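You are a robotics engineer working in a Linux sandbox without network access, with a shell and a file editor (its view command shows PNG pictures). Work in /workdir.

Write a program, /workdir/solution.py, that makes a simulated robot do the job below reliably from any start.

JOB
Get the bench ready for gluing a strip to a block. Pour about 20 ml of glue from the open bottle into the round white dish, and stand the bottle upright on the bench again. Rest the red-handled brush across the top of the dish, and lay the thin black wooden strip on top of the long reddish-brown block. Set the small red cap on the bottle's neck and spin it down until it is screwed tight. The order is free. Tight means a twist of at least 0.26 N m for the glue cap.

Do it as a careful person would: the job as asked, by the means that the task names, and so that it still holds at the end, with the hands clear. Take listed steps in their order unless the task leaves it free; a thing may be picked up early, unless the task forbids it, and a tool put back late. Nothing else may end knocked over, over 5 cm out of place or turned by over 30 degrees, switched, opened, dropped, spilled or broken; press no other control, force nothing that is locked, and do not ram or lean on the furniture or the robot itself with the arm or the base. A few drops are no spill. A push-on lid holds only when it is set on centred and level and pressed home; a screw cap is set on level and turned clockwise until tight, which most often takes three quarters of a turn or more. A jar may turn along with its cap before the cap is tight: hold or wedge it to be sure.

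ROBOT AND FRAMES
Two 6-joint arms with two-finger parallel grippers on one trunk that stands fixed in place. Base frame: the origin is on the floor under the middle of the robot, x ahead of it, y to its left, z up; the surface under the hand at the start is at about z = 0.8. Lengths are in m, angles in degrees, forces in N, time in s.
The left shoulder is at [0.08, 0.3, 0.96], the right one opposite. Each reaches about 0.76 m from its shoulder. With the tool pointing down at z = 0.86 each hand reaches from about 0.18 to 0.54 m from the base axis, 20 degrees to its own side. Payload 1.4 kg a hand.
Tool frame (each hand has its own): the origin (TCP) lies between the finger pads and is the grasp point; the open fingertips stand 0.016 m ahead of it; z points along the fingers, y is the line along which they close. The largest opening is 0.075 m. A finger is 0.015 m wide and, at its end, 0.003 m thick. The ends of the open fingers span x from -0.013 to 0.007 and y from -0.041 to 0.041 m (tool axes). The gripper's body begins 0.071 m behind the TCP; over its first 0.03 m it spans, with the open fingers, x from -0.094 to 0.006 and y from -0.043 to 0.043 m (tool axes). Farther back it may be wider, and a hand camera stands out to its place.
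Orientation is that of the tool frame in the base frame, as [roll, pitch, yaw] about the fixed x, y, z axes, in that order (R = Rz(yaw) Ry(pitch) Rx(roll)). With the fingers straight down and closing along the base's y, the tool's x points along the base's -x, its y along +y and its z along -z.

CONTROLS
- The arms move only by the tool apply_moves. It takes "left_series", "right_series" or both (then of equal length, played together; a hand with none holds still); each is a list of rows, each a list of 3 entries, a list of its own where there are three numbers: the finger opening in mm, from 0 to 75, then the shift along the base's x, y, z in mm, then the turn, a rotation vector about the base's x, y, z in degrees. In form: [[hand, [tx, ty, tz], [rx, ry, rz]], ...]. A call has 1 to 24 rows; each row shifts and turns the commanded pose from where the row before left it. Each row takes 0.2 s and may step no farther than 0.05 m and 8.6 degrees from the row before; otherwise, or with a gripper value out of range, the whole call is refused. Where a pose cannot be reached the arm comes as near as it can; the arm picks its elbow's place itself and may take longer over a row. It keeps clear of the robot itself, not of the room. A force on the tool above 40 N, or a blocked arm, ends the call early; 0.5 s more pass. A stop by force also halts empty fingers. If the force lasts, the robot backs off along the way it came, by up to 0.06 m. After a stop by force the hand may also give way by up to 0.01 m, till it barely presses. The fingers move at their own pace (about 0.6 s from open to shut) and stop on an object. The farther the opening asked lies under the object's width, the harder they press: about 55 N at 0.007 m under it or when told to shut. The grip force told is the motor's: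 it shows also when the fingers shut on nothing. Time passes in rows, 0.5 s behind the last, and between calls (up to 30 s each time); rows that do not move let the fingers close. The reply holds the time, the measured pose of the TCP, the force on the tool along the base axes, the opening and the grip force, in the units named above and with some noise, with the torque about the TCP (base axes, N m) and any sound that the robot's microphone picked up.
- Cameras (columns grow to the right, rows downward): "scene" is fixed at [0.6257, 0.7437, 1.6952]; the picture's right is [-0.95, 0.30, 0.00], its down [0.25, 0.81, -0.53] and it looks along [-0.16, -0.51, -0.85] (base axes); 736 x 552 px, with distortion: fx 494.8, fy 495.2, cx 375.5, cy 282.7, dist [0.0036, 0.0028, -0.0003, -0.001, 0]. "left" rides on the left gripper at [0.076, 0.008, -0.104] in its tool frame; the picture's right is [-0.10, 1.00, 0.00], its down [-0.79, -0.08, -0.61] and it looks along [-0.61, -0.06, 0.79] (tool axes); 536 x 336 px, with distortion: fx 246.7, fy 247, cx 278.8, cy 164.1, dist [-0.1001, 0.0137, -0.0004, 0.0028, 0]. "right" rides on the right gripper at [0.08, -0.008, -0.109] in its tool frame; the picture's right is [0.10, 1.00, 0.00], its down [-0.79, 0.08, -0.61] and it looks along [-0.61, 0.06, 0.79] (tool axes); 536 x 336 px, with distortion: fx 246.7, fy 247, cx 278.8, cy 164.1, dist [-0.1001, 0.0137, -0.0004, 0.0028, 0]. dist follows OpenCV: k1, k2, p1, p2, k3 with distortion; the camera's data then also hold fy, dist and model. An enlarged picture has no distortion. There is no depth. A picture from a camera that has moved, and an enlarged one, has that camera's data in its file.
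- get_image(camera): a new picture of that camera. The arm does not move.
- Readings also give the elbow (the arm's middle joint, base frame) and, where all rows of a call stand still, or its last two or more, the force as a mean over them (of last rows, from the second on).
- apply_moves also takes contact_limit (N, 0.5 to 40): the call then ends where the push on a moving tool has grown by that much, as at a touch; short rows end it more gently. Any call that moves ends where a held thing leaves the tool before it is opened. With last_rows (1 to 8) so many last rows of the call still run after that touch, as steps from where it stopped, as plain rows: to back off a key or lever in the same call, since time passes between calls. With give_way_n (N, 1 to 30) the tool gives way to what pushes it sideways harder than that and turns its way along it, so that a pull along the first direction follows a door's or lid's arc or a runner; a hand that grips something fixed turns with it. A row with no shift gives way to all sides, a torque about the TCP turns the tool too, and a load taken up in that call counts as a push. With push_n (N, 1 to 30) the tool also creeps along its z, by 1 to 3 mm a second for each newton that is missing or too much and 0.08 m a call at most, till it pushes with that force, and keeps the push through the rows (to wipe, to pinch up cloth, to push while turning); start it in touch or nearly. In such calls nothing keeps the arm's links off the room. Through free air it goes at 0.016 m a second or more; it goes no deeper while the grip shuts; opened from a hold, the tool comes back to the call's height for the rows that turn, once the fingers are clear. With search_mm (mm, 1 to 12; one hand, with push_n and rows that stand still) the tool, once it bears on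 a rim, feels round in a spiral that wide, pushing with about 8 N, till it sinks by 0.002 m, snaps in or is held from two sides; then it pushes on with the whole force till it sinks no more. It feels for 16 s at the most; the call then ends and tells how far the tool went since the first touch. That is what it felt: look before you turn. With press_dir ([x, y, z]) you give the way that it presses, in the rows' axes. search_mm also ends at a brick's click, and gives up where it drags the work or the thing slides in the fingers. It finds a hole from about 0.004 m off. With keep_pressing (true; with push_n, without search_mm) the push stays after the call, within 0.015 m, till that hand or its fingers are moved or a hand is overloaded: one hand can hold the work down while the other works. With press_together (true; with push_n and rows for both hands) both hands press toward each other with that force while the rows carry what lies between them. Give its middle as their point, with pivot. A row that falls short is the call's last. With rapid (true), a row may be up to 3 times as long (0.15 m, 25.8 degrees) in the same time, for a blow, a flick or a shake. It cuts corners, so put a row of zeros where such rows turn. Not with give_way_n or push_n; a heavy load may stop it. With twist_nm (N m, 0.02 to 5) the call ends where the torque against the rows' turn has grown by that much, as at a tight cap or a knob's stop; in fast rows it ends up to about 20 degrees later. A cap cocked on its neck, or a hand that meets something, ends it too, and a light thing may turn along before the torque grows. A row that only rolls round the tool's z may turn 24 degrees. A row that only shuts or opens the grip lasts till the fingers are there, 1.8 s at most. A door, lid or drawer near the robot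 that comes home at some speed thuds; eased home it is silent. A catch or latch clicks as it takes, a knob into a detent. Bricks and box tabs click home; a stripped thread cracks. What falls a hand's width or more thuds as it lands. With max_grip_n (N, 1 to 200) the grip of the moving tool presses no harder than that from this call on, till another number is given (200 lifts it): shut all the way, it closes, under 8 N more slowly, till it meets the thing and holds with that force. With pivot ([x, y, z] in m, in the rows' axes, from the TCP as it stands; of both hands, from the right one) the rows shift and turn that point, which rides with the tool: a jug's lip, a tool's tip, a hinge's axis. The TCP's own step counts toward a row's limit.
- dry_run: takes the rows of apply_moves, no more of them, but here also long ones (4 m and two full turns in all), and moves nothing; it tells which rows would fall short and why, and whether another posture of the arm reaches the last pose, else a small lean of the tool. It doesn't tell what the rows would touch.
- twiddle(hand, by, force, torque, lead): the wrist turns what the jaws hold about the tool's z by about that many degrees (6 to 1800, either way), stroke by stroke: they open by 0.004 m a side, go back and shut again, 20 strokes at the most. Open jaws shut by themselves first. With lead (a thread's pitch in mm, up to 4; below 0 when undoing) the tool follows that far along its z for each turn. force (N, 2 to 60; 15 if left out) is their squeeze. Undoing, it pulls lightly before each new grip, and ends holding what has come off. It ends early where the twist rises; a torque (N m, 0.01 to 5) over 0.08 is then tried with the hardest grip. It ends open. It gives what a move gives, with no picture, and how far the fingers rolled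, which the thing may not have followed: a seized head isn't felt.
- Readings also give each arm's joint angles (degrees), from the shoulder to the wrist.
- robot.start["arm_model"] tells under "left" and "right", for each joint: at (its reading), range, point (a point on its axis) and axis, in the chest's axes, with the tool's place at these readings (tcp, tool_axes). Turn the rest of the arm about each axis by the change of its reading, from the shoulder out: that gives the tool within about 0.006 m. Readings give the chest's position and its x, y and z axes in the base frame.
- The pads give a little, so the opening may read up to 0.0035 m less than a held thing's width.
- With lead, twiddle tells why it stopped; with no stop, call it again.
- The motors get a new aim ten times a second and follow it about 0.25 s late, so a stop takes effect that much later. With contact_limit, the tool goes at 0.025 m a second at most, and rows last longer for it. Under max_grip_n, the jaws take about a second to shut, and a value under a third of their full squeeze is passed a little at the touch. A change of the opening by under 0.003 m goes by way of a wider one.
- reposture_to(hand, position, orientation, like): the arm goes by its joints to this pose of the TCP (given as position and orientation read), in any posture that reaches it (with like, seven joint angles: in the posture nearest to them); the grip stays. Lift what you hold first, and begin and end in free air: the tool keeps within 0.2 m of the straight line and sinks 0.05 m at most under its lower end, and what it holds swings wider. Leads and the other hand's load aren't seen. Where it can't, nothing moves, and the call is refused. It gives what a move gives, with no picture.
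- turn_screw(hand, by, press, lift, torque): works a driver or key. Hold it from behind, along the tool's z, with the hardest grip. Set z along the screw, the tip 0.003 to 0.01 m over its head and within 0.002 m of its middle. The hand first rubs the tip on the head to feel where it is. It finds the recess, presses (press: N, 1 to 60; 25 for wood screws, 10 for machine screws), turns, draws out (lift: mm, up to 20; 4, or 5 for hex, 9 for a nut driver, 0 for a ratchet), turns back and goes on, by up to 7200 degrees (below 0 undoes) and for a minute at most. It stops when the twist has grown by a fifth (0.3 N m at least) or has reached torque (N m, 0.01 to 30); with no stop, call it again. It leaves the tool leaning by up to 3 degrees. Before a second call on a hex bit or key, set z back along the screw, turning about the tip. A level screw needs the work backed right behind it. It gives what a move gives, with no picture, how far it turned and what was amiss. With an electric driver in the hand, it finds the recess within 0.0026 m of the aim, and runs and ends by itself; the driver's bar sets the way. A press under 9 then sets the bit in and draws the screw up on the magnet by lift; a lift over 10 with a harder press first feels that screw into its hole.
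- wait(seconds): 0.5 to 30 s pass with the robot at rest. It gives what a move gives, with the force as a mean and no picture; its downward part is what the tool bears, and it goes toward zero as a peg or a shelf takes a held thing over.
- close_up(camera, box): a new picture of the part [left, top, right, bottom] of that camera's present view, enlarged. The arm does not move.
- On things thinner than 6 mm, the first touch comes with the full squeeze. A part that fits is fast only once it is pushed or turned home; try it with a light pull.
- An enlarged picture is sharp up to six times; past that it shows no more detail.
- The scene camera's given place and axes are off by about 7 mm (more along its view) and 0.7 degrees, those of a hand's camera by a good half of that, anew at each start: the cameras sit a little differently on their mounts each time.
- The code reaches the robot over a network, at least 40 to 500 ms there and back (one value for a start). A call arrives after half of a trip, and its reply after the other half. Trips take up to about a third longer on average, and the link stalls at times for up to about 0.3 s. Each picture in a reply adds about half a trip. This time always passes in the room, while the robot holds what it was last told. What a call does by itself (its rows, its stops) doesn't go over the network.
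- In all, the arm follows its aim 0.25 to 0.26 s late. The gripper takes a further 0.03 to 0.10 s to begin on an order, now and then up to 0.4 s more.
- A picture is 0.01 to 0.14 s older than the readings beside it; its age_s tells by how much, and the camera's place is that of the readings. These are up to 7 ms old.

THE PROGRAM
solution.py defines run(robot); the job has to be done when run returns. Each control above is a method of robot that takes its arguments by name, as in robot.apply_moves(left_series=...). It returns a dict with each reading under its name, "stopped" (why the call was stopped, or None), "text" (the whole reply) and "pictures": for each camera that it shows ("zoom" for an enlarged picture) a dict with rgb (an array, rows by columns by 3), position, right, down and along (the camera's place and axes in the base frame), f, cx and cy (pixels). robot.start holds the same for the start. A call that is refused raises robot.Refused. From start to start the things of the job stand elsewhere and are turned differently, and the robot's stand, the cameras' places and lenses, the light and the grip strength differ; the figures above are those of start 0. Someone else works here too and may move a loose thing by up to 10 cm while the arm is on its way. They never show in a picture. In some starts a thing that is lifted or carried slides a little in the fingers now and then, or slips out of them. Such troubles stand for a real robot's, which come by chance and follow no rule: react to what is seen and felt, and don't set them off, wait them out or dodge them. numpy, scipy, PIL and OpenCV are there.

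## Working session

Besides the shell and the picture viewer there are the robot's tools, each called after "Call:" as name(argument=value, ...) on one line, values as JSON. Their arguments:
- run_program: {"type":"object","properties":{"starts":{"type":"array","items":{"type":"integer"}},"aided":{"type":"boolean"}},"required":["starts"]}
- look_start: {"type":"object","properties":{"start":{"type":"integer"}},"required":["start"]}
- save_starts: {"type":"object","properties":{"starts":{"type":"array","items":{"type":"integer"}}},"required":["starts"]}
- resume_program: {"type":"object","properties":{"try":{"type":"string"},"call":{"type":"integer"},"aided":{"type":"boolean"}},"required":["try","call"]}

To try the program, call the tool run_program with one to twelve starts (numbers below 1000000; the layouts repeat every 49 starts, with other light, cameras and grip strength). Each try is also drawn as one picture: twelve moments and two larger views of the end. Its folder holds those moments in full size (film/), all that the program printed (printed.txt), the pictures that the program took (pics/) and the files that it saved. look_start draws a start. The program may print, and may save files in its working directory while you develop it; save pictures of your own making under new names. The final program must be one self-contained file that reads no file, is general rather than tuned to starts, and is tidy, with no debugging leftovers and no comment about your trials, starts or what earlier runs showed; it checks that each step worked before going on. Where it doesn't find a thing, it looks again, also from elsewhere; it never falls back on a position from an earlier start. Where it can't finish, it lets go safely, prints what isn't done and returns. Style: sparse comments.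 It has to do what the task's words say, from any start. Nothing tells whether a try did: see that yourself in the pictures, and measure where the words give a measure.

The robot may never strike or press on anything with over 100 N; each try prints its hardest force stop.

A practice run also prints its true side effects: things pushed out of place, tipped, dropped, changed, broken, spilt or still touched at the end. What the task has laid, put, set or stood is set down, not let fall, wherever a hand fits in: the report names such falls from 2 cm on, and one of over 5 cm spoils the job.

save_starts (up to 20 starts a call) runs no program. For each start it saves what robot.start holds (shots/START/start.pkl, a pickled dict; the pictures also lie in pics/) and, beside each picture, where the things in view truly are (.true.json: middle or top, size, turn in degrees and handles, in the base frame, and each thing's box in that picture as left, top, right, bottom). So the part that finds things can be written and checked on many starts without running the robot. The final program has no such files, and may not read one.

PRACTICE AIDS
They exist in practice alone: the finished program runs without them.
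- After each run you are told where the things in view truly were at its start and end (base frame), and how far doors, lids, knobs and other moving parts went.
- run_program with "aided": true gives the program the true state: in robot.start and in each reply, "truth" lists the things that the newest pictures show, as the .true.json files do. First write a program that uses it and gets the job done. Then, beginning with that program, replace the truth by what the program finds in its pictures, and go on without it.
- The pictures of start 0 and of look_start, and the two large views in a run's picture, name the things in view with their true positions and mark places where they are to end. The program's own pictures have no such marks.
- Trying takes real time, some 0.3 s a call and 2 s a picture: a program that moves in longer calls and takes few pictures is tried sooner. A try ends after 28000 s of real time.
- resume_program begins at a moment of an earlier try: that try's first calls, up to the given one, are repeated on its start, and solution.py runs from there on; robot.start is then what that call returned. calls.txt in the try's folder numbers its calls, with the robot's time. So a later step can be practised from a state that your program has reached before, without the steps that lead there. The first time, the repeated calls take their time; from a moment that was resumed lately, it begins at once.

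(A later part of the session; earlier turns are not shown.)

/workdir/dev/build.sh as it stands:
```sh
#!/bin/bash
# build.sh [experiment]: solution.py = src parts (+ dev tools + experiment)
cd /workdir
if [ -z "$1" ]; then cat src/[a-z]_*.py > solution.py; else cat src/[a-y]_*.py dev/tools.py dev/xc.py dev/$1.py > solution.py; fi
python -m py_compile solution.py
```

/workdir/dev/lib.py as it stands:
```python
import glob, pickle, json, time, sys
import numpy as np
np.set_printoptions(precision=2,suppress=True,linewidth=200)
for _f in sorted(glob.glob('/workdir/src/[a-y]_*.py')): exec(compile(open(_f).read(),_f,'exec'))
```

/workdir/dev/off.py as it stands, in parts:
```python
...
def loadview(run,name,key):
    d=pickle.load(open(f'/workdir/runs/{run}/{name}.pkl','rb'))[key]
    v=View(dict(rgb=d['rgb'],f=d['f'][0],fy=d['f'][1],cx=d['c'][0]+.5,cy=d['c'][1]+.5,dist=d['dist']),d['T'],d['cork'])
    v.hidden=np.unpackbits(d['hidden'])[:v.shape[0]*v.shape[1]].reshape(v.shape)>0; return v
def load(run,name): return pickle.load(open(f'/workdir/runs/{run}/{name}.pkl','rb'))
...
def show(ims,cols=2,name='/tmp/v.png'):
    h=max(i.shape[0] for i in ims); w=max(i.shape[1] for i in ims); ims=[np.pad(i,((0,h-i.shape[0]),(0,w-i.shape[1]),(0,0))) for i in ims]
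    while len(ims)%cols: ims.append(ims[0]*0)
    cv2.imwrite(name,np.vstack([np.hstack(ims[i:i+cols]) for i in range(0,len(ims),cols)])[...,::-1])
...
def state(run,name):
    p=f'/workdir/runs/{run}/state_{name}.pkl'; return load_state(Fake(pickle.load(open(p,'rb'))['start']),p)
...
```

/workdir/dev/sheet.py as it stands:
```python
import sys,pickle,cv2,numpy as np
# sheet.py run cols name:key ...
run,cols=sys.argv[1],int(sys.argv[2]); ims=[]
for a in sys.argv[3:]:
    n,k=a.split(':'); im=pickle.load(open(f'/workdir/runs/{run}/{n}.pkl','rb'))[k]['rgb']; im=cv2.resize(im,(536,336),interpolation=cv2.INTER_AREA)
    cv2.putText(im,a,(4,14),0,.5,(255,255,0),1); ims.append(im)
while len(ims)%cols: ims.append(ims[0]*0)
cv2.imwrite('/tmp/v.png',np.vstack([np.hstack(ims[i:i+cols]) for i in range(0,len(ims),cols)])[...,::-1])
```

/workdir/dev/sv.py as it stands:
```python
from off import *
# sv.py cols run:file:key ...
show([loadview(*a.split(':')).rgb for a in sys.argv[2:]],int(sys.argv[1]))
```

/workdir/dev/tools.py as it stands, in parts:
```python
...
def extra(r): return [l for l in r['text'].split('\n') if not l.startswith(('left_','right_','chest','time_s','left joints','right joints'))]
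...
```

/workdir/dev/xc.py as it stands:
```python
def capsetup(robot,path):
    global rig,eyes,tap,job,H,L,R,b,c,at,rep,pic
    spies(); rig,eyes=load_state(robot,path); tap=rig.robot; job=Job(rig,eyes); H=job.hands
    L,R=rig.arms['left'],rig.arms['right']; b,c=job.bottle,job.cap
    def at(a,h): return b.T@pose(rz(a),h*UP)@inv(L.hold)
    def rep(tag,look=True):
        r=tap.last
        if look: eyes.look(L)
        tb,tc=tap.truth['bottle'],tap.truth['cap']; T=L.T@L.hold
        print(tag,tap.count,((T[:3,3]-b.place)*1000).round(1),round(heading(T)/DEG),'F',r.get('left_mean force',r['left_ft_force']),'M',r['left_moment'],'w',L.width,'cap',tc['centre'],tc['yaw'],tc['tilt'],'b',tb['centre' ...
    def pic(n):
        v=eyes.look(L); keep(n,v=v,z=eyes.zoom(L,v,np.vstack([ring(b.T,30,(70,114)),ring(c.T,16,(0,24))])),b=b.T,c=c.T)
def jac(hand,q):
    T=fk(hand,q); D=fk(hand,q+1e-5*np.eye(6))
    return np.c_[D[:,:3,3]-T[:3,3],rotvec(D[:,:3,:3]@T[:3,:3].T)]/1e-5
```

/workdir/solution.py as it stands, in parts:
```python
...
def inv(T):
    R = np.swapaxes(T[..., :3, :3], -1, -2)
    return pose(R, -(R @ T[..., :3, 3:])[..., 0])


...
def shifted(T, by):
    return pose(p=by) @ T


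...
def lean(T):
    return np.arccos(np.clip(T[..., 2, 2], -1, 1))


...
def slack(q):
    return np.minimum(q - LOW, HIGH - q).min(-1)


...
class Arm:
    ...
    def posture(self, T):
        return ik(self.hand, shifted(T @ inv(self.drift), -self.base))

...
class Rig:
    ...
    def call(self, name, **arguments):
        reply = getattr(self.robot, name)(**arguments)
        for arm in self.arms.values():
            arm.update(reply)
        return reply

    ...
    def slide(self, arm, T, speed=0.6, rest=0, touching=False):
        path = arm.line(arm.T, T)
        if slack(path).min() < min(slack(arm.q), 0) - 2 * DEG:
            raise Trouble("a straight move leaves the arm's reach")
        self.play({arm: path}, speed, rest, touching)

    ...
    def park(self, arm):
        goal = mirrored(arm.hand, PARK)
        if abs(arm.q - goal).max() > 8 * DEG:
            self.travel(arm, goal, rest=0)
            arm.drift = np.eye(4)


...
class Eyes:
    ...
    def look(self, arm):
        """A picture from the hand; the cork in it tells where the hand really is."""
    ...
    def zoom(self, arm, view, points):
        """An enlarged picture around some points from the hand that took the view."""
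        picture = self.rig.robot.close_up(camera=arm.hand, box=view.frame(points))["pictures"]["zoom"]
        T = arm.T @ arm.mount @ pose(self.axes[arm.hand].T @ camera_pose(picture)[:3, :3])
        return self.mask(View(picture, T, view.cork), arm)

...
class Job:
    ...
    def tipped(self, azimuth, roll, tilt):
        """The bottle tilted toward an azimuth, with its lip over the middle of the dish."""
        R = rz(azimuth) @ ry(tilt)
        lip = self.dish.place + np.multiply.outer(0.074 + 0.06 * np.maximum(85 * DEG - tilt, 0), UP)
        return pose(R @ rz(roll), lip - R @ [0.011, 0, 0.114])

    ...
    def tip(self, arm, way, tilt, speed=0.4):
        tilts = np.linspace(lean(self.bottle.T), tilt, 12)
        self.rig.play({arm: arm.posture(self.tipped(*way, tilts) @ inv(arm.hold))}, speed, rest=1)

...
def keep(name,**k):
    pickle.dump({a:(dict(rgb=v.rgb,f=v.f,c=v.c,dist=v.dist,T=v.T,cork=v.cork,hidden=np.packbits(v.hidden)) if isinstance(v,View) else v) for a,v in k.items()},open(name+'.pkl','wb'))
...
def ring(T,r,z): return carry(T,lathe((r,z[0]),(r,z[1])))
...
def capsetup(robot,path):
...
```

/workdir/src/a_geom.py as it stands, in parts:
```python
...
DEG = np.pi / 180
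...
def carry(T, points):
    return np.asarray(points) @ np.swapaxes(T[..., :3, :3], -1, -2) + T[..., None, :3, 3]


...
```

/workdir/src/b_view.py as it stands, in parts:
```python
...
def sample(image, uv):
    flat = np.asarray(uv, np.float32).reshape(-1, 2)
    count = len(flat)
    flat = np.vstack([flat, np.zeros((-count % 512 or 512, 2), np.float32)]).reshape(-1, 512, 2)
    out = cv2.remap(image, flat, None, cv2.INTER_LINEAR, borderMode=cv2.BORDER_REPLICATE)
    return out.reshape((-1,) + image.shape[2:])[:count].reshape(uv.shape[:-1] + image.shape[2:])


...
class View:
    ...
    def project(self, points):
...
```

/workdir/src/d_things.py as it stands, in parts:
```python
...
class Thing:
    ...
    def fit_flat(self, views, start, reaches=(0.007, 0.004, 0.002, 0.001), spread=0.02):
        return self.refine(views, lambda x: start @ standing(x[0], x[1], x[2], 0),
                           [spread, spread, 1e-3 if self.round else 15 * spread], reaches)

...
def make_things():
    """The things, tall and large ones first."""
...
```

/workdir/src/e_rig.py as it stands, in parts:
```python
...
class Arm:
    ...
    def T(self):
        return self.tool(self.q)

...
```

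```bash
cd /workdir; grep -v confirm runs/034_start1/log.txt | cut -c1-170; cd dev; python sheet.py 034_start1 4 v:v v:s v:own p1:z p5:z p7:z p8:z p9:z p10:z p11:z p13:z p19:z p25:z s0:s s1:s s2:s
```

```text
[34 56s]   hold bottle 0.76 change [ 0.2  1.6 -0.1] [ 1. -0.  0.] belief [0.4 0.8 0. ] lean 0/0 w 0.0507
[34 56s] grasp right bottle tilt -55 x -1 True [0.4 0.8 0. ] lean 0/0 w 0.0507 drift [-4.5  1.6 -1. ]
[38 61s]   hold bottle 0.81 change [0.1 1.7 0.5] [ 1. -0.  0.] belief [0.2 0.  0.4] lean 1/1 w 0.0507
[41 72s]   hold bottle 0.87 change [-0.3  0.3  0.2] [0. 0. 0.] belief [ 0.6  1.9 -0.1] lean 49/50 w 0.0507
[48 79s] shot 0  48.9 [1.2 1.7 0.4] lean 49/49 [-0.   0.9  0.5] lean 0/0 78.9
[50 84s]   hold bottle 0.70 change [-0.2  0.6 -0.1] [0. 0. 0.] belief [ 0.5  2.  -0.5] lean 71/71 w 0.0507
[51 84s] shot 1  70.8 [ 0.7  2.1 -0.7] lean 71/71 [-0.   0.9  0.5] lean 0/0 84.5
[53 87s] shot 2 78 77.3 [ 1.2  0.9 -0.4] lean 77/78 [-0.   0.9  0.5] lean 0/0 87.2
[55 89s] shot 3 80 80.0 [1.3 1.6 0.1] lean 80/81 [-0.   0.9  0.5] lean 0/0 88.8
[57 90s] shot 4 82 81.7 [ 2.   1.  -0.8] lean 82/82 [-0.   0.9  0.5] lean 0/0 90.4
[59 92s] shot 5 83 82.8 [1.7 1.1 0. ] lean 83/83 [-0.   0.9  0.5] lean 0/0 92.0
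[61 94s] shot 6 84 84.0 [1.3 1.  0.2] lean 84/85 [-0.   0.9  0.5] lean 0/0 93.6
[63 95s] shot 7 85 84.9 [ 1.4  0.7 -0.5] lean 85/86 [-0.   0.9  0.5] lean 0/0 95.3
[65 97s] shot 8 86 86.4 [2.5 0.7 0.2] lean 86/87 [-0.   0.9  0.5] lean 0/0 96.9
[67 98s] shot 9 87 87.1 [ 2.4  0.5 -0.5] lean 87/88 [-0.   0.9  0.5] lean 0/0 98.3
[69 100s] shot 10 88 87.6 [ 2.1  0.2 -0.4] lean 88/88 [-0.   0.9  0.5] lean 0/0 99.9
[71 102s] shot 11 88.5 88.8 [ 1.8  0.2 -0.5] lean 89/89 [-0.   0.9  0.5] lean 0/0 101.5
[73 104s] shot 12 back 71.1 [ 2.1 -1.3 -1.7] lean 71/72 [-0.   0.9  0.5] lean 0/0 103.8
[75 106s] shot 13 rest 71.1 [ 2.2 -1.4 -1.6] lean 71/72 [-0.   0.9  0.5] lean 0/0 106.3
[78 109s] shot 14 87 86.2 [ 1.6  0.8 -0.3] lean 86/87 [-0.   0.9  0.5] lean 0/0 109.4
[80 111s] shot 15 88.5 88.7 [ 2.  1. -0.] lean 89/89 [-0.   0.9  0.5] lean 0/0 111.1
[82 113s] shot 16 89.5 89.6 [ 1.7  0.9 -0.4] lean 90/90 [-0.   0.9  0.5] lean 0/0 112.7
[84 114s] shot 17 90 90.1 [2.1 0.7 0.5] lean 90/91 [-0.   0.9  0.5] lean 0/0 114.1
[86 116s] shot 18 back 70.8 [ 1.4 -1.4 -1.4] lean 71/72 [-0.   0.9  0.5] lean 0/0 116.3
[88 119s] shot 19 rest 70.8 [ 1.5 -1.5 -1.5] lean 71/72 [-0.   0.9  0.5] lean 0/0 118.8
[91 122s] shot 20 88 87.6 [1.5 0.5 0.7] lean 88/88 [-0.   0.9  0.5] lean 0/0 122.0
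[93 124s] shot 21 90 89.7 [ 1.4  0.4 -0.6] lean 90/90 [-0.   0.9  0.5] lean 0/0 123.7
[95 125s] shot 22 91 90.6 [2.2 0.2 0.3] lean 91/91 [-0.   0.9  0.5] lean 0/0 125.3
[97 127s] shot 23 92 92.1 [1.9 0.9 0.2] lean 92/93 [-0.   0.9  0.5] lean 0/0 126.9
[99 129s] shot 24 back 70.9 [ 2.  -1.3 -1.5] lean 71/72 [-0.   0.9  0.5] lean 0/0 129.3
[101 132s] shot 25 rest 70.9 [ 1.1 -1.4 -1.4] lean 71/72 [-0.   0.9  0.5] lean 0/0 131.9
```

View /tmp/v.png

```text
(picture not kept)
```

```bash
cd /workdir/dev; cat > t19.py <<'E'
from off import *
run=sys.argv[1]; d=make_things()['dish']; ims=[]
def profile(v,T,s,az):
    r=np.minimum(s,29.5)+np.maximum(s-29.5,0)*.04; z=5.5+np.maximum(s-29.5,0)
    away=T[:3,3]-v.T[:3,3]; a=np.arctan2(away[1],away[0])+az[:,None]
    return v.project(T[:3,3]+np.stack([r*np.cos(a),r*np.sin(a),z+0*a],-1)/1000)
s=np.arange(0,55,.1); az=np.linspace(-70,70,141)*DEG
for n in range(26):
    p=load(run,f'p{n}'); v=loadview(run,f'p{n}','z'); T,e=d.fit_flat([v],p['d'],(.004,.002,.001))
    uv=profile(v,T,s,az); b=sample(v.tone[...,1],uv)
    if n==0: b0=b
    step=b-b0; lvl=np.median(step[:,200:250]) 
    cut=np.argmax(np.cumsum(step-.11,1),1)
    print(n,f"{p['t']:.1f} {p['tilt']:.1f} e {e:.2f}",((T-p['d'])[:2,3]*1000),f'b0 {np.median(b0[:,200:250]):.2f} {np.median(b0[:,400:450]):.2f} step {lvl:.2f} {np.median(step[:,450:500]):.2f}',s[cut][::20],np.median(s[cut[30:-30]]))
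    if n in (0,13,19,25): ims.append(cv2.resize(np.ascontiguousarray(sample(v.rgb,uv).transpose(1,0,2)[::-1][:400]),(282,400)))
show([np.clip(i*1.6,0,255).astype(np.uint8) for i in ims],4)
E
python t19.py 034_start1
```

```text
0 78.9 48.9 e 1.00 [0.28 0.48] b0 0.01 -0.01 step 0.00 0.00 [0. 0. 0. 0. 0. 0. 0. 0.] 0.0
1 84.5 70.8 e 1.00 [0.4  0.08] b0 0.01 -0.01 step 0.00 0.00 [0. 0. 0. 0. 0. 0. 0. 0.] 0.0
2 87.2 77.3 e 0.99 [0.52 0.06] b0 0.01 -0.01 step 0.00 0.00 [0. 0. 0. 0. 0. 0. 0. 0.] 0.0
3 88.8 80.0 e 0.97 [0.51 0.02] b0 0.01 -0.01 step 0.00 0.00 [0. 0. 0. 0. 0. 0. 0. 0.] 0.0
4 90.4 81.7 e 0.98 [ 0.55 -0.03] b0 0.01 -0.01 step 0.00 0.00 [0. 0. 0. 0. 0. 0. 0. 0.] 0.0
5 92.0 82.8 e 0.97 [0.55 0.05] b0 0.01 -0.01 step 0.00 0.00 [ 0.   0.   0.  17.7 18.3 15.   0.   0. ] 16.900000000000002
6 93.6 84.0 e 0.95 [ 0.56 -0.  ] b0 0.01 -0.01 step 0.01 0.01 [ 9.9 15.2 19.2 23.3 23.8 21.6 17.1 12.4] 22.700000000000003
7 95.3 84.9 e 0.95 [0.59 0.03] b0 0.01 -0.01 step 0.17 0.01 [15.3 19.6 23.6 27.  27.3 25.8 22.8 19.6] 26.5
8 96.9 86.4 e 0.97 [0.49 0.08] b0 0.01 -0.01 step 0.18 0.02 [21.3 25.  30.1 35.8 36.2 35.2 28.1 24.3] 35.5
9 98.3 87.1 e 0.92 [0.47 0.19] b0 0.01 -0.01 step 0.19 0.03 [33.6 36.1 37.1 37.7 37.8 37.4 36.1 34.2] 37.6
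10 99.9 87.6 e 0.95 [0.51 0.22] b0 0.01 -0.01 step 0.19 0.04 [36.1 38.  38.4 38.2 38.4 37.9 37.1 36. ] 38.2
11 101.5 88.8 e 0.94 [0.63 0.13] b0 0.01 -0.01 step 0.19 0.03 [38.1 38.8 39.1 39.5 39.3 38.  37.8 37.2] 39.1
12 103.8 71.1 e 0.99 [0.64 0.22] b0 0.01 -0.01 step 0.18 0.03 [37.9 39.  39.6 39.5 39.2 38.5 37.8 37.2] 39.300000000000004
13 106.3 71.1 e 0.99 [0.63 0.24] b0 0.01 -0.01 step 0.19 0.03 [38.2 38.9 39.4 39.6 39.4 38.4 38.4 37.3] 39.400000000000006
14 109.4 86.2 e 0.92 [0.57 0.32] b0 0.01 -0.01 step 0.19 0.04 [37.9 39.3 39.5 39.8 39.5 38.5 38.6 37.5] 39.5
15 111.1 88.7 e 0.95 [0.63 0.28] b0 0.01 -0.01 step 0.19 0.04 [38.9 40.  39.7 39.9 39.5 38.6 38.5 37.4] 39.5
16 112.7 89.6 e 0.91 [0.6  0.38] b0 0.01 -0.01 step 0.19 0.04 [37.8 40.3 40.5 40.5 40.4 39.9 39.2 38.4] 40.300000000000004
17 114.1 90.1 e 0.93 [0.68 0.38] b0 0.01 -0.01 step 0.20 0.04 [39.1 41.6 40.9 41.8 41.6 41.3 40.7 39.3] 41.6
18 116.3 70.8 e 0.97 [0.72 0.36] b0 0.01 -0.01 step 0.18 0.04 [40.6 41.6 41.5 41.9 42.1 41.4 40.7 39.7] 41.800000000000004
19 118.8 70.8 e 0.97 [0.74 0.42] b0 0.01 -0.01 step 0.19 0.04 [41.  41.9 41.8 42.1 42.2 41.5 40.9 39.9] 42.0
20 122.0 87.6 e 0.92 [0.98 0.53] b0 0.01 -0.01 step 0.20 0.04 [40.8 42.  41.9 42.1 42.3 41.6 41.  40. ] 42.1
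21 123.7 89.7 e 0.95 [1.13 0.92] b0 0.01 -0.01 step 0.19 0.04 [41.2 41.9 42.3 42.  42.5 41.8 41.3 40.6] 42.300000000000004
22 125.3 90.6 e 0.95 [1.16 0.94] b0 0.01 -0.01 step 0.19 0.04 [41.7 43.  42.7 42.8 42.7 42.2 41.8 41.1] 42.800000000000004
23 126.9 92.1 e 0.95 [1.17 0.83] b0 0.01 -0.01 step 0.19 0.04 [43.8 43.6 43.8 43.6 43.7 43.5 42.9 42.1] 43.800000000000004
24 129.3 70.9 e 1.00 [1.28 0.91] b0 0.01 -0.01 step 0.18 0.04 [43.6 44.4 44.2 44.3 44.2 43.9 43.6 42.6] 44.300000000000004
25 131.9 70.9 e 1.00 [1.31 0.94] b0 0.01 -0.01 step 0.19 0.04 [43.7 44.5 43.7 43.9 43.8 43.7 43.1 42.4] 44.0
```

View /tmp/v.png

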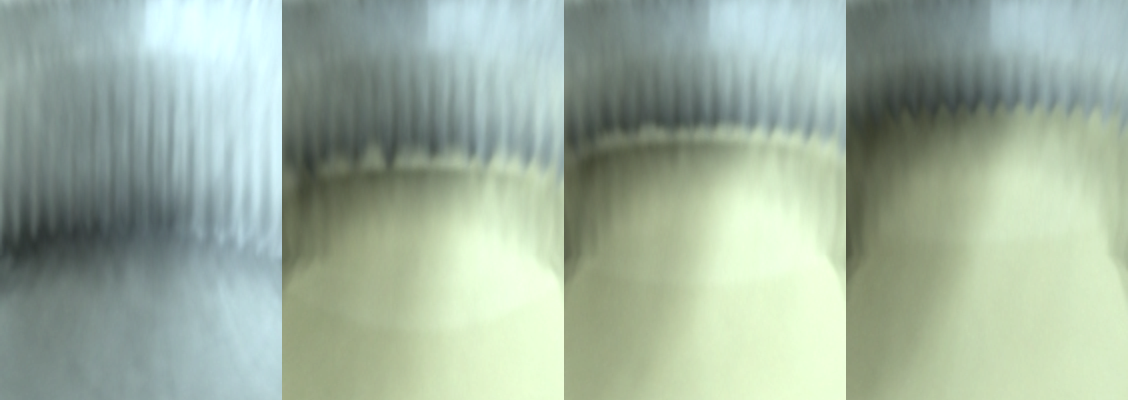

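```bash
cd /workdir; cat > dev/x15.py <<'E'
def run(robot):
    capsetup(robot,'/workdir/runs/034_start1/state_STATE.pkl')
    way=pickle.load(open('/workdir/runs/034_start1/way.pkl','rb'))['way']; d=job.dish
    rig.park(L); d.T=shifted(d.T,[-.09,-.03,.03])
    rig.slide(R,job.tipped(*way,65*DEG)@inv(R.hold),.5)
    job.tip(R,way,125*DEG,.8); rig.call('wait',seconds=8); print(lean(b.T)/DEG,tap.truth['bottle'],slack(R.q)/DEG); keep('e',v=eyes.look(R)); print(tap.wall)
E
cd dev; python - <<'E'
from off import *
rig,eyes=state('034_start1','aimed'); job=Job(rig,eyes); R=rig.arms['right']; way=load('034_start1','way')['way']; job.dish.T=shifted(job.dish.T,[-.09,-.03,.03])
print(R.posture(job.tipped(*way,np.arange(60,141,10)*DEG)@inv(R.hold))/DEG)
E
cd ..; dev/build.sh x15; sed -i 's/state_STATE/state_level1/' solution.py
```

```text
[[ -0.25  31.45  97.74   8.61 -16.28  80.93]
 [  1.36  28.88 104.11  -1.42 -10.21  76.97]
 [  3.17  27.04 110.39 -12.21  -4.3   72.4 ]
 [  5.15  25.49 116.04 -22.85   1.31  67.12]
 [  7.23  24.26 121.01 -33.41   6.47  61.05]
 [  9.36  24.23 125.55 -45.1   10.97  54.13]
 [ 11.45  25.65 129.41 -57.94  14.56  46.35]
 [ 13.42  28.63 132.32 -71.69  16.99  37.82]
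 [ 15.18  33.09 134.01 -85.83  18.04  28.78]]
```

Call:
resume_program(try="034_start1", call=89, aided=true)

```text
start 1: the program ran to its end; ended at 141 s after 6 calls; force stops 0; side effects: glue tipped; spilled 70 ml or g; glue is still touched; something was spilt; picture: runs/035_start1/film.png
truly, at the start (base frame, m): glue bottle middle [0.423, 0.109, 0.857], turned 100.0 degrees; glue dish middle [0.639, -0.141, 0.817], turned -142.0 degrees; cork-faced assembly bench top [0.54, 0.07, 0.8], turned -180.0 degrees; glue brush middle [0.545, 0.365, 0.808], turned 62.0 degrees; ebony strip middle [0.388, -0.087, 0.803], turned 82.0 degrees; mahogany block middle [0.379, -0.267, 0.809], turned -96.0 degrees; glue cap middle [0.469, 0.17, 0.812], turned -180.0 degrees; felt buffing block middle [0.639, 0.19, 0.815], turned -180.0 degrees
truly, at the end (base frame, m): glue bottle middle [0.595, -0.21, 0.968], turned 35.0 degrees; glue dish middle [0.639, -0.141, 0.817], turned -142.0 degrees; cork-faced assembly bench top [0.54, 0.07, 0.8], turned -180.0 degrees; glue brush middle [0.545, 0.365, 0.808], turned 62.0 degrees; ebony strip middle [0.388, -0.087, 0.803], turned 82.0 degrees; mahogany block middle [0.379, -0.267, 0.809], turned -96.0 degrees; glue cap middle [0.469, 0.17, 0.812], turned -180.0 degrees; felt buffing block middle [0.639, 0.19, 0.815], turned -180.0 degrees
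125.0689837229335 {'name': 'glue bottle', 'centre': [0.595, -0.21, 0.968], 'size': [0.053, 0.053, 0.114], 'yaw': 35.0, 'tilt': 122, 'foot_top_z': [0.909, 1.028]} 23.206410110900123
{'apply_moves': [4, 72.96962213516235, 12.799999999999983], 'wait': [1, 80.86365294456482, 8.700000000000017], 'get_image': [1, 1.9624857902526855, 0.0]}
```

```bash
cd /workdir; dev/build.sh x15; sed -i 's/state_STATE/state_aimed/' solution.py
```

```text
(no output)
```

Call:
resume_program(try="034_start1", call=44, aided=true)

```text
start 1: the program ran to its end; ended at 102 s after 6 calls; force stops 0; side effects: glue tipped; spilled 87 ml or g; glue is still touched; something was spilt; picture: runs/036_start1/film.png
truly, at the start (base frame, m): glue bottle middle [0.423, 0.109, 0.857], turned 100.0 degrees; glue dish middle [0.639, -0.141, 0.817], turned -142.0 degrees; cork-faced assembly bench top [0.54, 0.07, 0.8], turned -180.0 degrees; glue brush middle [0.545, 0.365, 0.808], turned 62.0 degrees; ebony strip middle [0.388, -0.087, 0.803], turned 82.0 degrees; mahogany block middle [0.379, -0.267, 0.809], turned -96.0 degrees; glue cap middle [0.469, 0.17, 0.812], turned -180.0 degrees; felt buffing block middle [0.639, 0.19, 0.815], turned -180.0 degrees
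truly, at the end (base frame, m): glue bottle middle [0.576, -0.2, 0.958], turned 36.0 degrees; glue dish middle [0.639, -0.141, 0.817], turned -142.0 degrees; cork-faced assembly bench top [0.54, 0.07, 0.8], turned -180.0 degrees; glue brush middle [0.545, 0.365, 0.808], turned 62.0 degrees; ebony strip middle [0.388, -0.087, 0.803], turned 82.0 degrees; mahogany block middle [0.379, -0.267, 0.809], turned -96.0 degrees; glue cap middle [0.469, 0.17, 0.812], turned -180.0 degrees; felt buffing block middle [0.639, 0.19, 0.815], turned -180.0 degrees
125.39325918957263 {'name': 'glue bottle', 'centre': [0.576, -0.2, 0.958], 'size': [0.053, 0.053, 0.114], 'yaw': 36.0, 'tilt': 124, 'foot_top_z': [0.898, 1.018]} 22.809255711449637
{'apply_moves': [4, 56.034135818481445, 13.5], 'wait': [1, 128.12738299369812, 8.700000000000003], 'get_image': [1, 4.512973070144653, 0.0]}
```

```bash
cd /workdir; dev/build.sh x15; sed -i 's/state_STATE/state_level2/' solution.py
```

```text
(no output)
```

Call:
resume_program(try="034_start1", call=102, aided=true)

```text
start 1: the program ran to its end; ended at 154 s after 6 calls; force stops 0; side effects: glue tipped; spilled 68 ml or g; glue is still touched; something was spilt; picture: runs/037_start1/film.png
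truly, at the start (base frame, m): glue bottle middle [0.423, 0.109, 0.857], turned 100.0 degrees; glue dish middle [0.639, -0.141, 0.817], turned -142.0 degrees; cork-faced assembly bench top [0.54, 0.07, 0.8], turned -180.0 degrees; glue brush middle [0.545, 0.365, 0.808], turned 62.0 degrees; ebony strip middle [0.388, -0.087, 0.803], turned 82.0 degrees; mahogany block middle [0.379, -0.267, 0.809], turned -96.0 degrees; glue cap middle [0.469, 0.17, 0.812], turned -180.0 degrees; felt buffing block middle [0.639, 0.19, 0.815], turned -180.0 degrees
truly, at the end (base frame, m): glue bottle middle [0.595, -0.212, 0.969], turned 35.0 degrees; glue dish middle [0.639, -0.141, 0.817], turned -142.0 degrees; cork-faced assembly bench top [0.54, 0.07, 0.8], turned -180.0 degrees; glue brush middle [0.545, 0.365, 0.808], turned 62.0 degrees; ebony strip middle [0.388, -0.087, 0.803], turned 82.0 degrees; mahogany block middle [0.379, -0.267, 0.809], turned -96.0 degrees; glue cap middle [0.469, 0.17, 0.812], turned -180.0 degrees; felt buffing block middle [0.639, 0.19, 0.815], turned -180.0 degrees
125.20307729432128 {'name': 'glue bottle', 'centre': [0.595, -0.212, 0.969], 'size': [0.053, 0.053, 0.114], 'yaw': 35.0, 'tilt': 123, 'foot_top_z': [0.909, 1.029]} 23.42157918376982
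{'apply_moves': [4, 45.04921221733093, 12.799999999999983], 'wait': [1, 114.10247254371643, 8.600000000000023], 'get_image': [1, 4.7281904220581055, 0.0]}
```

```bash
cd /workdir/dev; python sv.py 3 035_start1:e:v 036_start1:e:v 037_start1:e:v; cat ../runs/037_start1/calls.txt | tail -7 | cut -c1-150
```

```text
102 132.4 s close_up
103 135.8 s apply_moves
104 138.9 s apply_moves
105 141.4 s apply_moves
106 145.2 s apply_moves
107 153.8 s wait
108 154.1 s get_image
```

View /tmp/v.png

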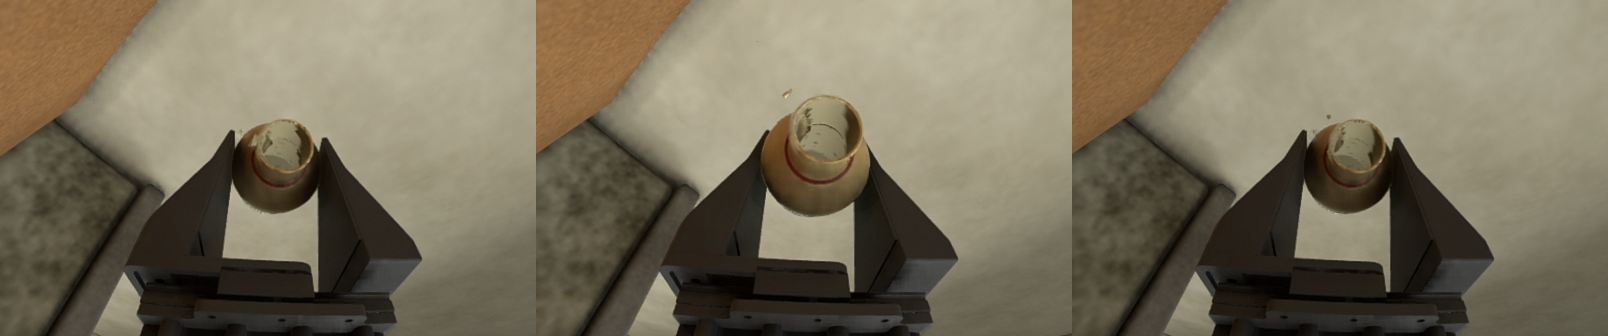

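```bash
cd /workdir/dev; ls ../runs/037_start1/film; python - <<'E'
import cv2,glob,numpy as np
fs=sorted(glob.glob('/workdir/runs/037_start1/film/*.png'))
ims=[cv2.imread(f) for f in fs]; print([i.shape for i in ims][:2])
im=cv2.imread('/workdir/runs/037_start1/film.png'); print(im.shape); cv2.imwrite('/tmp/v.png',cv2.resize(im,None,fx=.7,fy=.7,interpolation=cv2.INTER_AREA))
E
```

```text
00_119s.png
01_119s.png
02_126s.png
03_126s.png
04_132s.png
05_132s.png
06_141s.png
07_141s.png
08_154s.png
09_154s.png
10_154s.png
11_154s.png
[(400, 640, 3), (400, 640, 3)]
(1000, 1280, 3)
```

View /tmp/v.png

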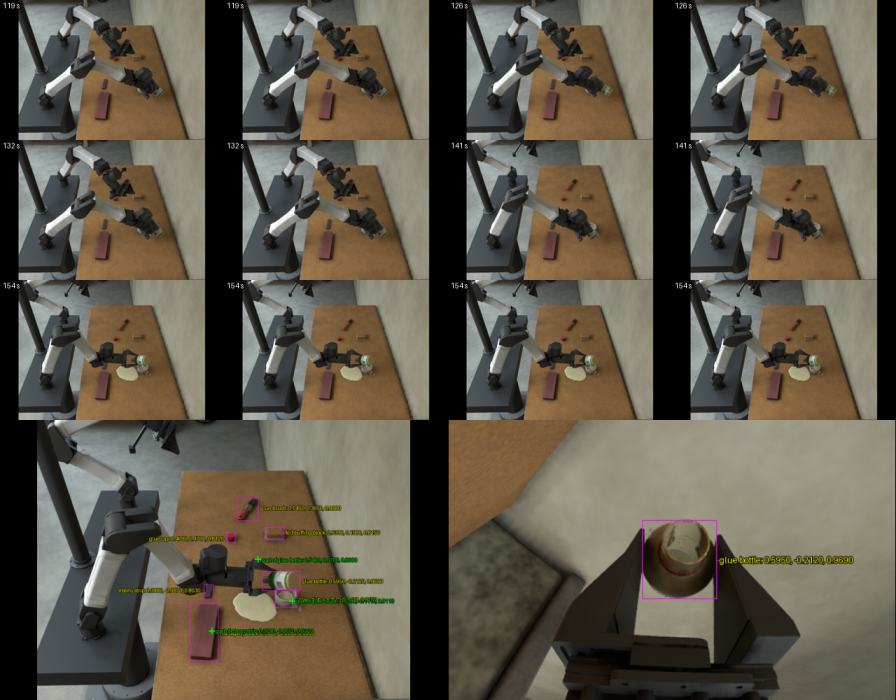

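```bash
cd /workdir; cat > dev/x16.py <<'E'
def run(robot):
    capsetup(robot,'/workdir/runs/034_start1/state_level1.pkl')
    way=pickle.load(open('/workdir/runs/034_start1/way.pkl','rb'))['way']; d=job.dish
    def rep(tag):
        r=tap.last; v=eyes.look(R); keep(f'k{tap.count}',v=v,T=R.T); t=tap.truth['bottle']
        print(tag,tap.count,tap.t,'in tool',(carry(inv(R.T),np.array(t['centre']))[0]*1000).round(1),t['tilt'],round(lean(b.T)/DEG),R.width,r['right_gripper_force'],extra(r)[:2] if 'ound' in r['text'] else '')
    rig.call('wait',seconds=.5); rep('start'); rig.park(L); rep('park'); d.T=shifted(d.T,[-.09,-.03,.03])
    rig.slide(R,job.tipped(*way,65*DEG)@inv(R.hold),.5); rep('slide')
    job.tip(R,way,80*DEG,.8); rep('tip')
    job.tip(R,way,40*DEG,.8); rep('back')
    for k in range(4):
        rig.slide(R,shifted(R.T,[-.05,.1*(-1)**k,.02]),.5); rep('move')
E
dev/build.sh x16
```

```text
(no output)
```

Call:
resume_program(try="034_start1", call=89, aided=true)

```text
start 1: the program ran to its end; ended at 149 s after 19 calls; force stops 0; side effects: glue tipped; glue is still touched; picture: runs/038_start1/film.png
truly, at the start (base frame, m): glue bottle middle [0.423, 0.109, 0.857], turned 100.0 degrees; glue dish middle [0.639, -0.141, 0.817], turned -142.0 degrees; cork-faced assembly bench top [0.54, 0.07, 0.8], turned -180.0 degrees; glue brush middle [0.545, 0.365, 0.808], turned 62.0 degrees; ebony strip middle [0.388, -0.087, 0.803], turned 82.0 degrees; mahogany block middle [0.379, -0.267, 0.809], turned -96.0 degrees; glue cap middle [0.469, 0.17, 0.812], turned -180.0 degrees; felt buffing block middle [0.639, 0.19, 0.815], turned -180.0 degrees
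truly, at the end (base frame, m): glue bottle middle [0.4, -0.214, 0.978], turned 65.0 degrees; glue dish middle [0.639, -0.141, 0.817], turned -142.0 degrees; cork-faced assembly bench top [0.54, 0.07, 0.8], turned -180.0 degrees; glue brush middle [0.545, 0.365, 0.808], turned 62.0 degrees; ebony strip middle [0.388, -0.087, 0.803], turned 82.0 degrees; mahogany block middle [0.379, -0.267, 0.809], turned -96.0 degrees; glue cap middle [0.469, 0.17, 0.812], turned -180.0 degrees
start 91 120.7 in tool [-20.9  -0.6  13.7] 68 71 0.0506 38.1 
park 94 127.5 in tool [-20.9  -0.1  14.4] 68 71 0.0506 37.8 
slide 96 130.6 in tool [-20.8  -0.9  13.9] 62 65 0.0506 38.1 
tip 98 133.0 in tool [-20.9  -1.1  13.8] 76 79 0.0506 38.1 
back 100 136.3 in tool [-20.2  -0.8  14.1] 39 42 0.0506 38.0 
move 102 139.2 in tool [-20.   -0.5  14.4] 39 42 0.0506 38.3 
move 104 142.2 in tool [-20.5  -1.   13.8] 39 42 0.0506 38.2 
move 106 145.2 in tool [-19.3  -0.7  13.9] 39 42 0.0506 38.2 
move 108 148.2 in tool [-20.3  -0.7  14.9] 38 42 0.0506 38.1
```

```bash
cd /workdir; cat > dev/x17.py <<'E'
def run(robot):
    capsetup(robot,'/workdir/runs/034_start1/state_STATE.pkl'); d=job.dish
    v=eyes.look(L); keep('p0',z=eyes.zoom(L,v,ring(d.T,40,(0,35))),d=d.T); v=eyes.look(R); keep('own',v=v,T=R.T,hold=R.hold,bias=R.hold_bias)
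    print((carry(inv(R.T),np.array(tap.truth['bottle']['centre']))[0]*1000).round(1))
E
dev/build.sh x17;  sed -i 's/state_STATE/state_level1/' solution.py
```

```text
(no output)
```

Call:
resume_program(try="034_start1", call=89, aided=true)

```text
start 1: the program ran to its end; ended at 121 s after 3 calls; force stops 0; side effects: glue tipped; glue is still touched; picture: runs/039_start1/film.png
truly, at the start (base frame, m): glue bottle middle [0.423, 0.109, 0.857], turned 100.0 degrees; glue dish middle [0.639, -0.141, 0.817], turned -142.0 degrees; cork-faced assembly bench top [0.54, 0.07, 0.8], turned -180.0 degrees; glue brush middle [0.545, 0.365, 0.808], turned 62.0 degrees; ebony strip middle [0.388, -0.087, 0.803], turned 82.0 degrees; mahogany block middle [0.379, -0.267, 0.809], turned -96.0 degrees; glue cap middle [0.469, 0.17, 0.812], turned -180.0 degrees; felt buffing block middle [0.639, 0.19, 0.815], turned -180.0 degrees
truly, at the end (base frame, m): glue bottle middle [0.698, -0.194, 0.875], turned 56.0 degrees; glue dish middle [0.639, -0.141, 0.817], turned -142.0 degrees; cork-faced assembly bench top [0.54, 0.07, 0.8], turned -180.0 degrees; glue brush middle [0.545, 0.365, 0.808], turned 62.0 degrees; ebony strip middle [0.388, -0.087, 0.803], turned 82.0 degrees; mahogany block middle [0.379, -0.267, 0.809], turned -96.0 degrees; glue cap middle [0.469, 0.17, 0.812], turned -180.0 degrees; felt buffing block middle [0.639, 0.19, 0.815], turned -180.0 degrees
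[-20.9  -0.6  13.7]
```

Call:
resume_program(try="034_start1", call=102, aided=true)

```text
start 1: the program ran to its end; ended at 134 s after 3 calls; force stops 0; side effects: glue tipped; glue is still touched; picture: runs/040_start1/film.png
truly, at the start (base frame, m): glue bottle middle [0.423, 0.109, 0.857], turned 100.0 degrees; glue dish middle [0.639, -0.141, 0.817], turned -142.0 degrees; cork-faced assembly bench top [0.54, 0.07, 0.8], turned -180.0 degrees; glue brush middle [0.545, 0.365, 0.808], turned 62.0 degrees; ebony strip middle [0.388, -0.087, 0.803], turned 82.0 degrees; mahogany block middle [0.379, -0.267, 0.809], turned -96.0 degrees; glue cap middle [0.469, 0.17, 0.812], turned -180.0 degrees; felt buffing block middle [0.639, 0.19, 0.815], turned -180.0 degrees
truly, at the end (base frame, m): glue bottle middle [0.699, -0.194, 0.873], turned 57.0 degrees; glue dish middle [0.639, -0.141, 0.817], turned -142.0 degrees; cork-faced assembly bench top [0.54, 0.07, 0.8], turned -180.0 degrees; glue brush middle [0.545, 0.365, 0.808], turned 62.0 degrees; ebony strip middle [0.388, -0.087, 0.803], turned 82.0 degrees; mahogany block middle [0.379, -0.267, 0.809], turned -96.0 degrees; glue cap middle [0.469, 0.17, 0.812], turned -180.0 degrees; felt buffing block middle [0.639, 0.19, 0.815], turned -180.0 degrees
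[-20.9  -0.6  14. ]
```

```bash
cd /workdir/dev; diff <(cut -c1-40 ../runs/034_start1/calls.txt) <(cut -c1-40 ../runs/040_start1/calls.txt) | head -12; paste <(sed -n '30,46p' ../runs/034_start1/calls.txt | cut -c1-30) <(sed -n '30,46p' ../runs/040_start1/calls.txt| cut -c1-30) <(sed -n '30,46p' ../runs/036_start1/calls.txt| cut -c1-30); python sv.py 3 039_start1:p0:z 040_start1:p0:z 040_start1:own:v
```

```text
102a103,105
> 103 132.8 s get_image
> 104 133.4 s close_up
> 105 133.7 s get_image
30 50.7 s get_image	30 50.7 s get_image	30 50.7 s get_image
31 52.6 s apply_moves	31 52.6 s apply_moves	31 52.6 s apply_moves
32 53.7 s apply_moves	32 53.7 s apply_moves	32 53.7 s apply_moves
33 55.6 s apply_moves	33 55.6 s apply_moves	33 55.6 s apply_moves
34 55.8 s get_image	34 55.8 s get_image	34 55.8 s get_image
35 58.2 s apply_moves	35 58.2 s apply_moves	35 58.2 s apply_moves
36 59.5 s apply_moves	36 59.5 s apply_moves	36 59.5 s apply_moves
37 60.8 s apply_moves	37 60.8 s apply_moves	37 60.8 s apply_moves
38 61.0 s get_image	38 61.0 s get_image	38 61.0 s get_image
39 66.7 s apply_moves	39 66.7 s apply_moves	39 66.7 s apply_moves
40 71.6 s apply_moves	40 71.6 s apply_moves	40 71.6 s apply_moves
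41 71.8 s get_image	41 71.8 s get_image	41 71.8 s get_image
42 75.4 s apply_moves	42 75.4 s apply_moves	42 75.4 s apply_moves
43 78.9 s apply_moves	43 78.9 s apply_moves	43 78.9 s apply_moves
44 79.1 s get_image	44 79.1 s get_image	44 79.1 s get_image
45 79.7 s get_image	45 79.7 s get_image	45 82.3 s apply_moves
46 80.3 s close_up	46 80.3 s close_up	46 85.4 s apply_moves
```

View /tmp/v.png

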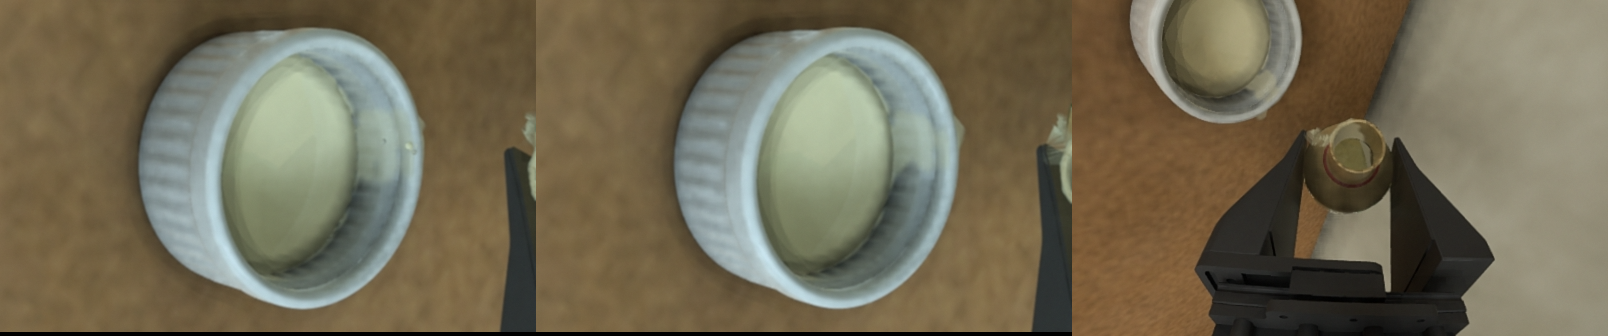

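```bash
cd /workdir/dev; cat > t19.py <<'E'
from off import *
d=make_things()['dish']
def level(v,T0,R=29.):
    T,e=d.fit_flat([v],T0,(.004,.002,.001))
    s=np.arange(-25,26,.2); az=np.linspace(-75,75,51)*DEG
    r=R+np.minimum(s,0)+.04*np.maximum(s-8,-8); z=7+np.maximum(s,0)
    away=T[:3,3]-v.T[:3,3]; a=np.arctan2(away[1],away[0])+az[:,None]
    uv=v.project(T[:3,3]+np.stack([r*np.cos(a),r*np.sin(a),z+0*a],-1)/1000)
    b=sample(v.tone[...,1],uv); ref=np.median(b[:,s>19]); st=np.median(b[:,s<-3])-ref
    cut=s[np.argmax(np.cumsum(b-ref-.1,1),1)]
    return e,st,cut
for R in (28,28.5,29):
  print(R)
  for run,n in [('034_start1',k) for k in (13,19,25)]+[('039_start1',0),('040_start1',0)]:
    e,st,cut=level(loadview(run,f'p{n}','z'),load(run,f'p{n}')['d'],R); print(run,n,f'{e:.2f} {st:.2f}',np.median(cut[:50].reshape(10,5),1),np.median(cut).round(1))
for n in range(4,13):
    e,st,cut=level(loadview('034_start1',f'p{n}','z'),load('034_start1',f'p{n}')['d'],28.5); print(n,f'{e:.2f} {st:.2f}',np.median(cut[:50].reshape(10,5),1),np.median(cut).round(1))
E
python t19.py
```

```text
28
034_start1 13 0.99 0.20 [13.8 11.4 11.2 11.4 10.8 10.6 10.4 10.2 10.6 11. ] 10.8
034_start1 19 0.97 0.19 [14.4 14.4 13.8 13.6 13.2 13.  13.  12.8 13.2 13.8] 13.4
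034_start1 25 1.00 0.18 [18.  15.8 15.8 15.  15.2 14.8 15.  15.  15.2 16. ] 15.4
039_start1 0 0.95 0.15 [11.6 11.4 11.4 10.4 10.  10.2 10.2  9.6  9.8 10. ] 10.2
040_start1 0 0.96 0.16 [12.8 11.6 11.4 10.8 10.4 12.2 10.6 10.2 10.2 10.6] 10.6
28.5
034_start1 13 0.99 0.21 [13.4 10.6 10.8 10.8 10.4 10.2  9.8  9.8  9.8  9.8] 10.2
034_start1 19 0.97 0.19 [14.2 13.6 13.2 13.2 12.8 12.6 12.6 12.2 12.4 12.6] 12.8
034_start1 25 1.00 0.18 [16.8 15.6 15.2 14.6 14.6 14.4 14.6 14.4 14.6 14.8] 14.8
039_start1 0 0.95 0.16 [11.4 10.8 10.8 10.   9.6 10.   9.6  9.   9.4  9. ] 9.6
040_start1 0 0.96 0.16 [11.8 11.  10.8 10.4 10.  12.2 10.   9.6  9.6  9.4] 10.0
29
034_start1 13 0.99 0.21 [14.8 10.  10.  10.  10.   9.6  9.2  9.   9.2  9.2] 9.8
034_start1 19 0.97 0.19 [15.4 12.8 12.8 12.8 12.4 12.  12.  11.6 11.8 11.6] 12.2
034_start1 25 1.00 0.19 [16.8 15.2 14.8 13.8 14.  13.8 14.  13.8 14.2 13.2] 14.2
039_start1 0 0.95 0.16 [10.4  9.8 10.   9.4  9.  11.   9.   8.4  8.6  7.8] 9.0
040_start1 0 0.96 0.16 [11.4 10.2 10.2  9.8  9.4 12.   9.4  8.8  9.   8.2] 9.6
4 0.98 0.03 [-25. -25. -25. -25. -25. -25. -25. -25. -25. -25.] -25.0
5 0.97 0.05 [-25.  -25.  -19.2 -13.6 -10.8 -10.6 -11.2 -15.2 -25.  -25. ] -16.0
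6 0.95 0.21 [-16.8 -12.4 -11.   -7.   -5.6  -5.4  -6.4  -8.  -11.4 -14.4] -10.0
7 0.95 0.22 [-11.8  -9.2  -6.4  -3.8  -2.2   7.2  -2.4  -4.2  -6.   -8. ] -5.2
8 0.97 0.21 [-6.4 -4.  -1.2  5.2  6.4  6.8  6.6  5.6 -1.  -3.4] 2.6
9 0.92 0.20 [8.4 7.8 8.2 8.  8.6 8.2 8.6 8.2 7.8 6.8] 8.2
10 0.95 0.20 [10.2  9.4  9.8  9.   9.2  9.2  8.8  8.4  8.6  8.6] 9.0
11 0.94 0.20 [11.  10.  10.6  9.8 10.   9.6  9.2  8.8  9.6  9. ] 9.8
12 0.99 0.20 [14.2 10.6 10.6 11.2 10.2  9.8  9.6  9.6  9.8  9.2] 10.0
```

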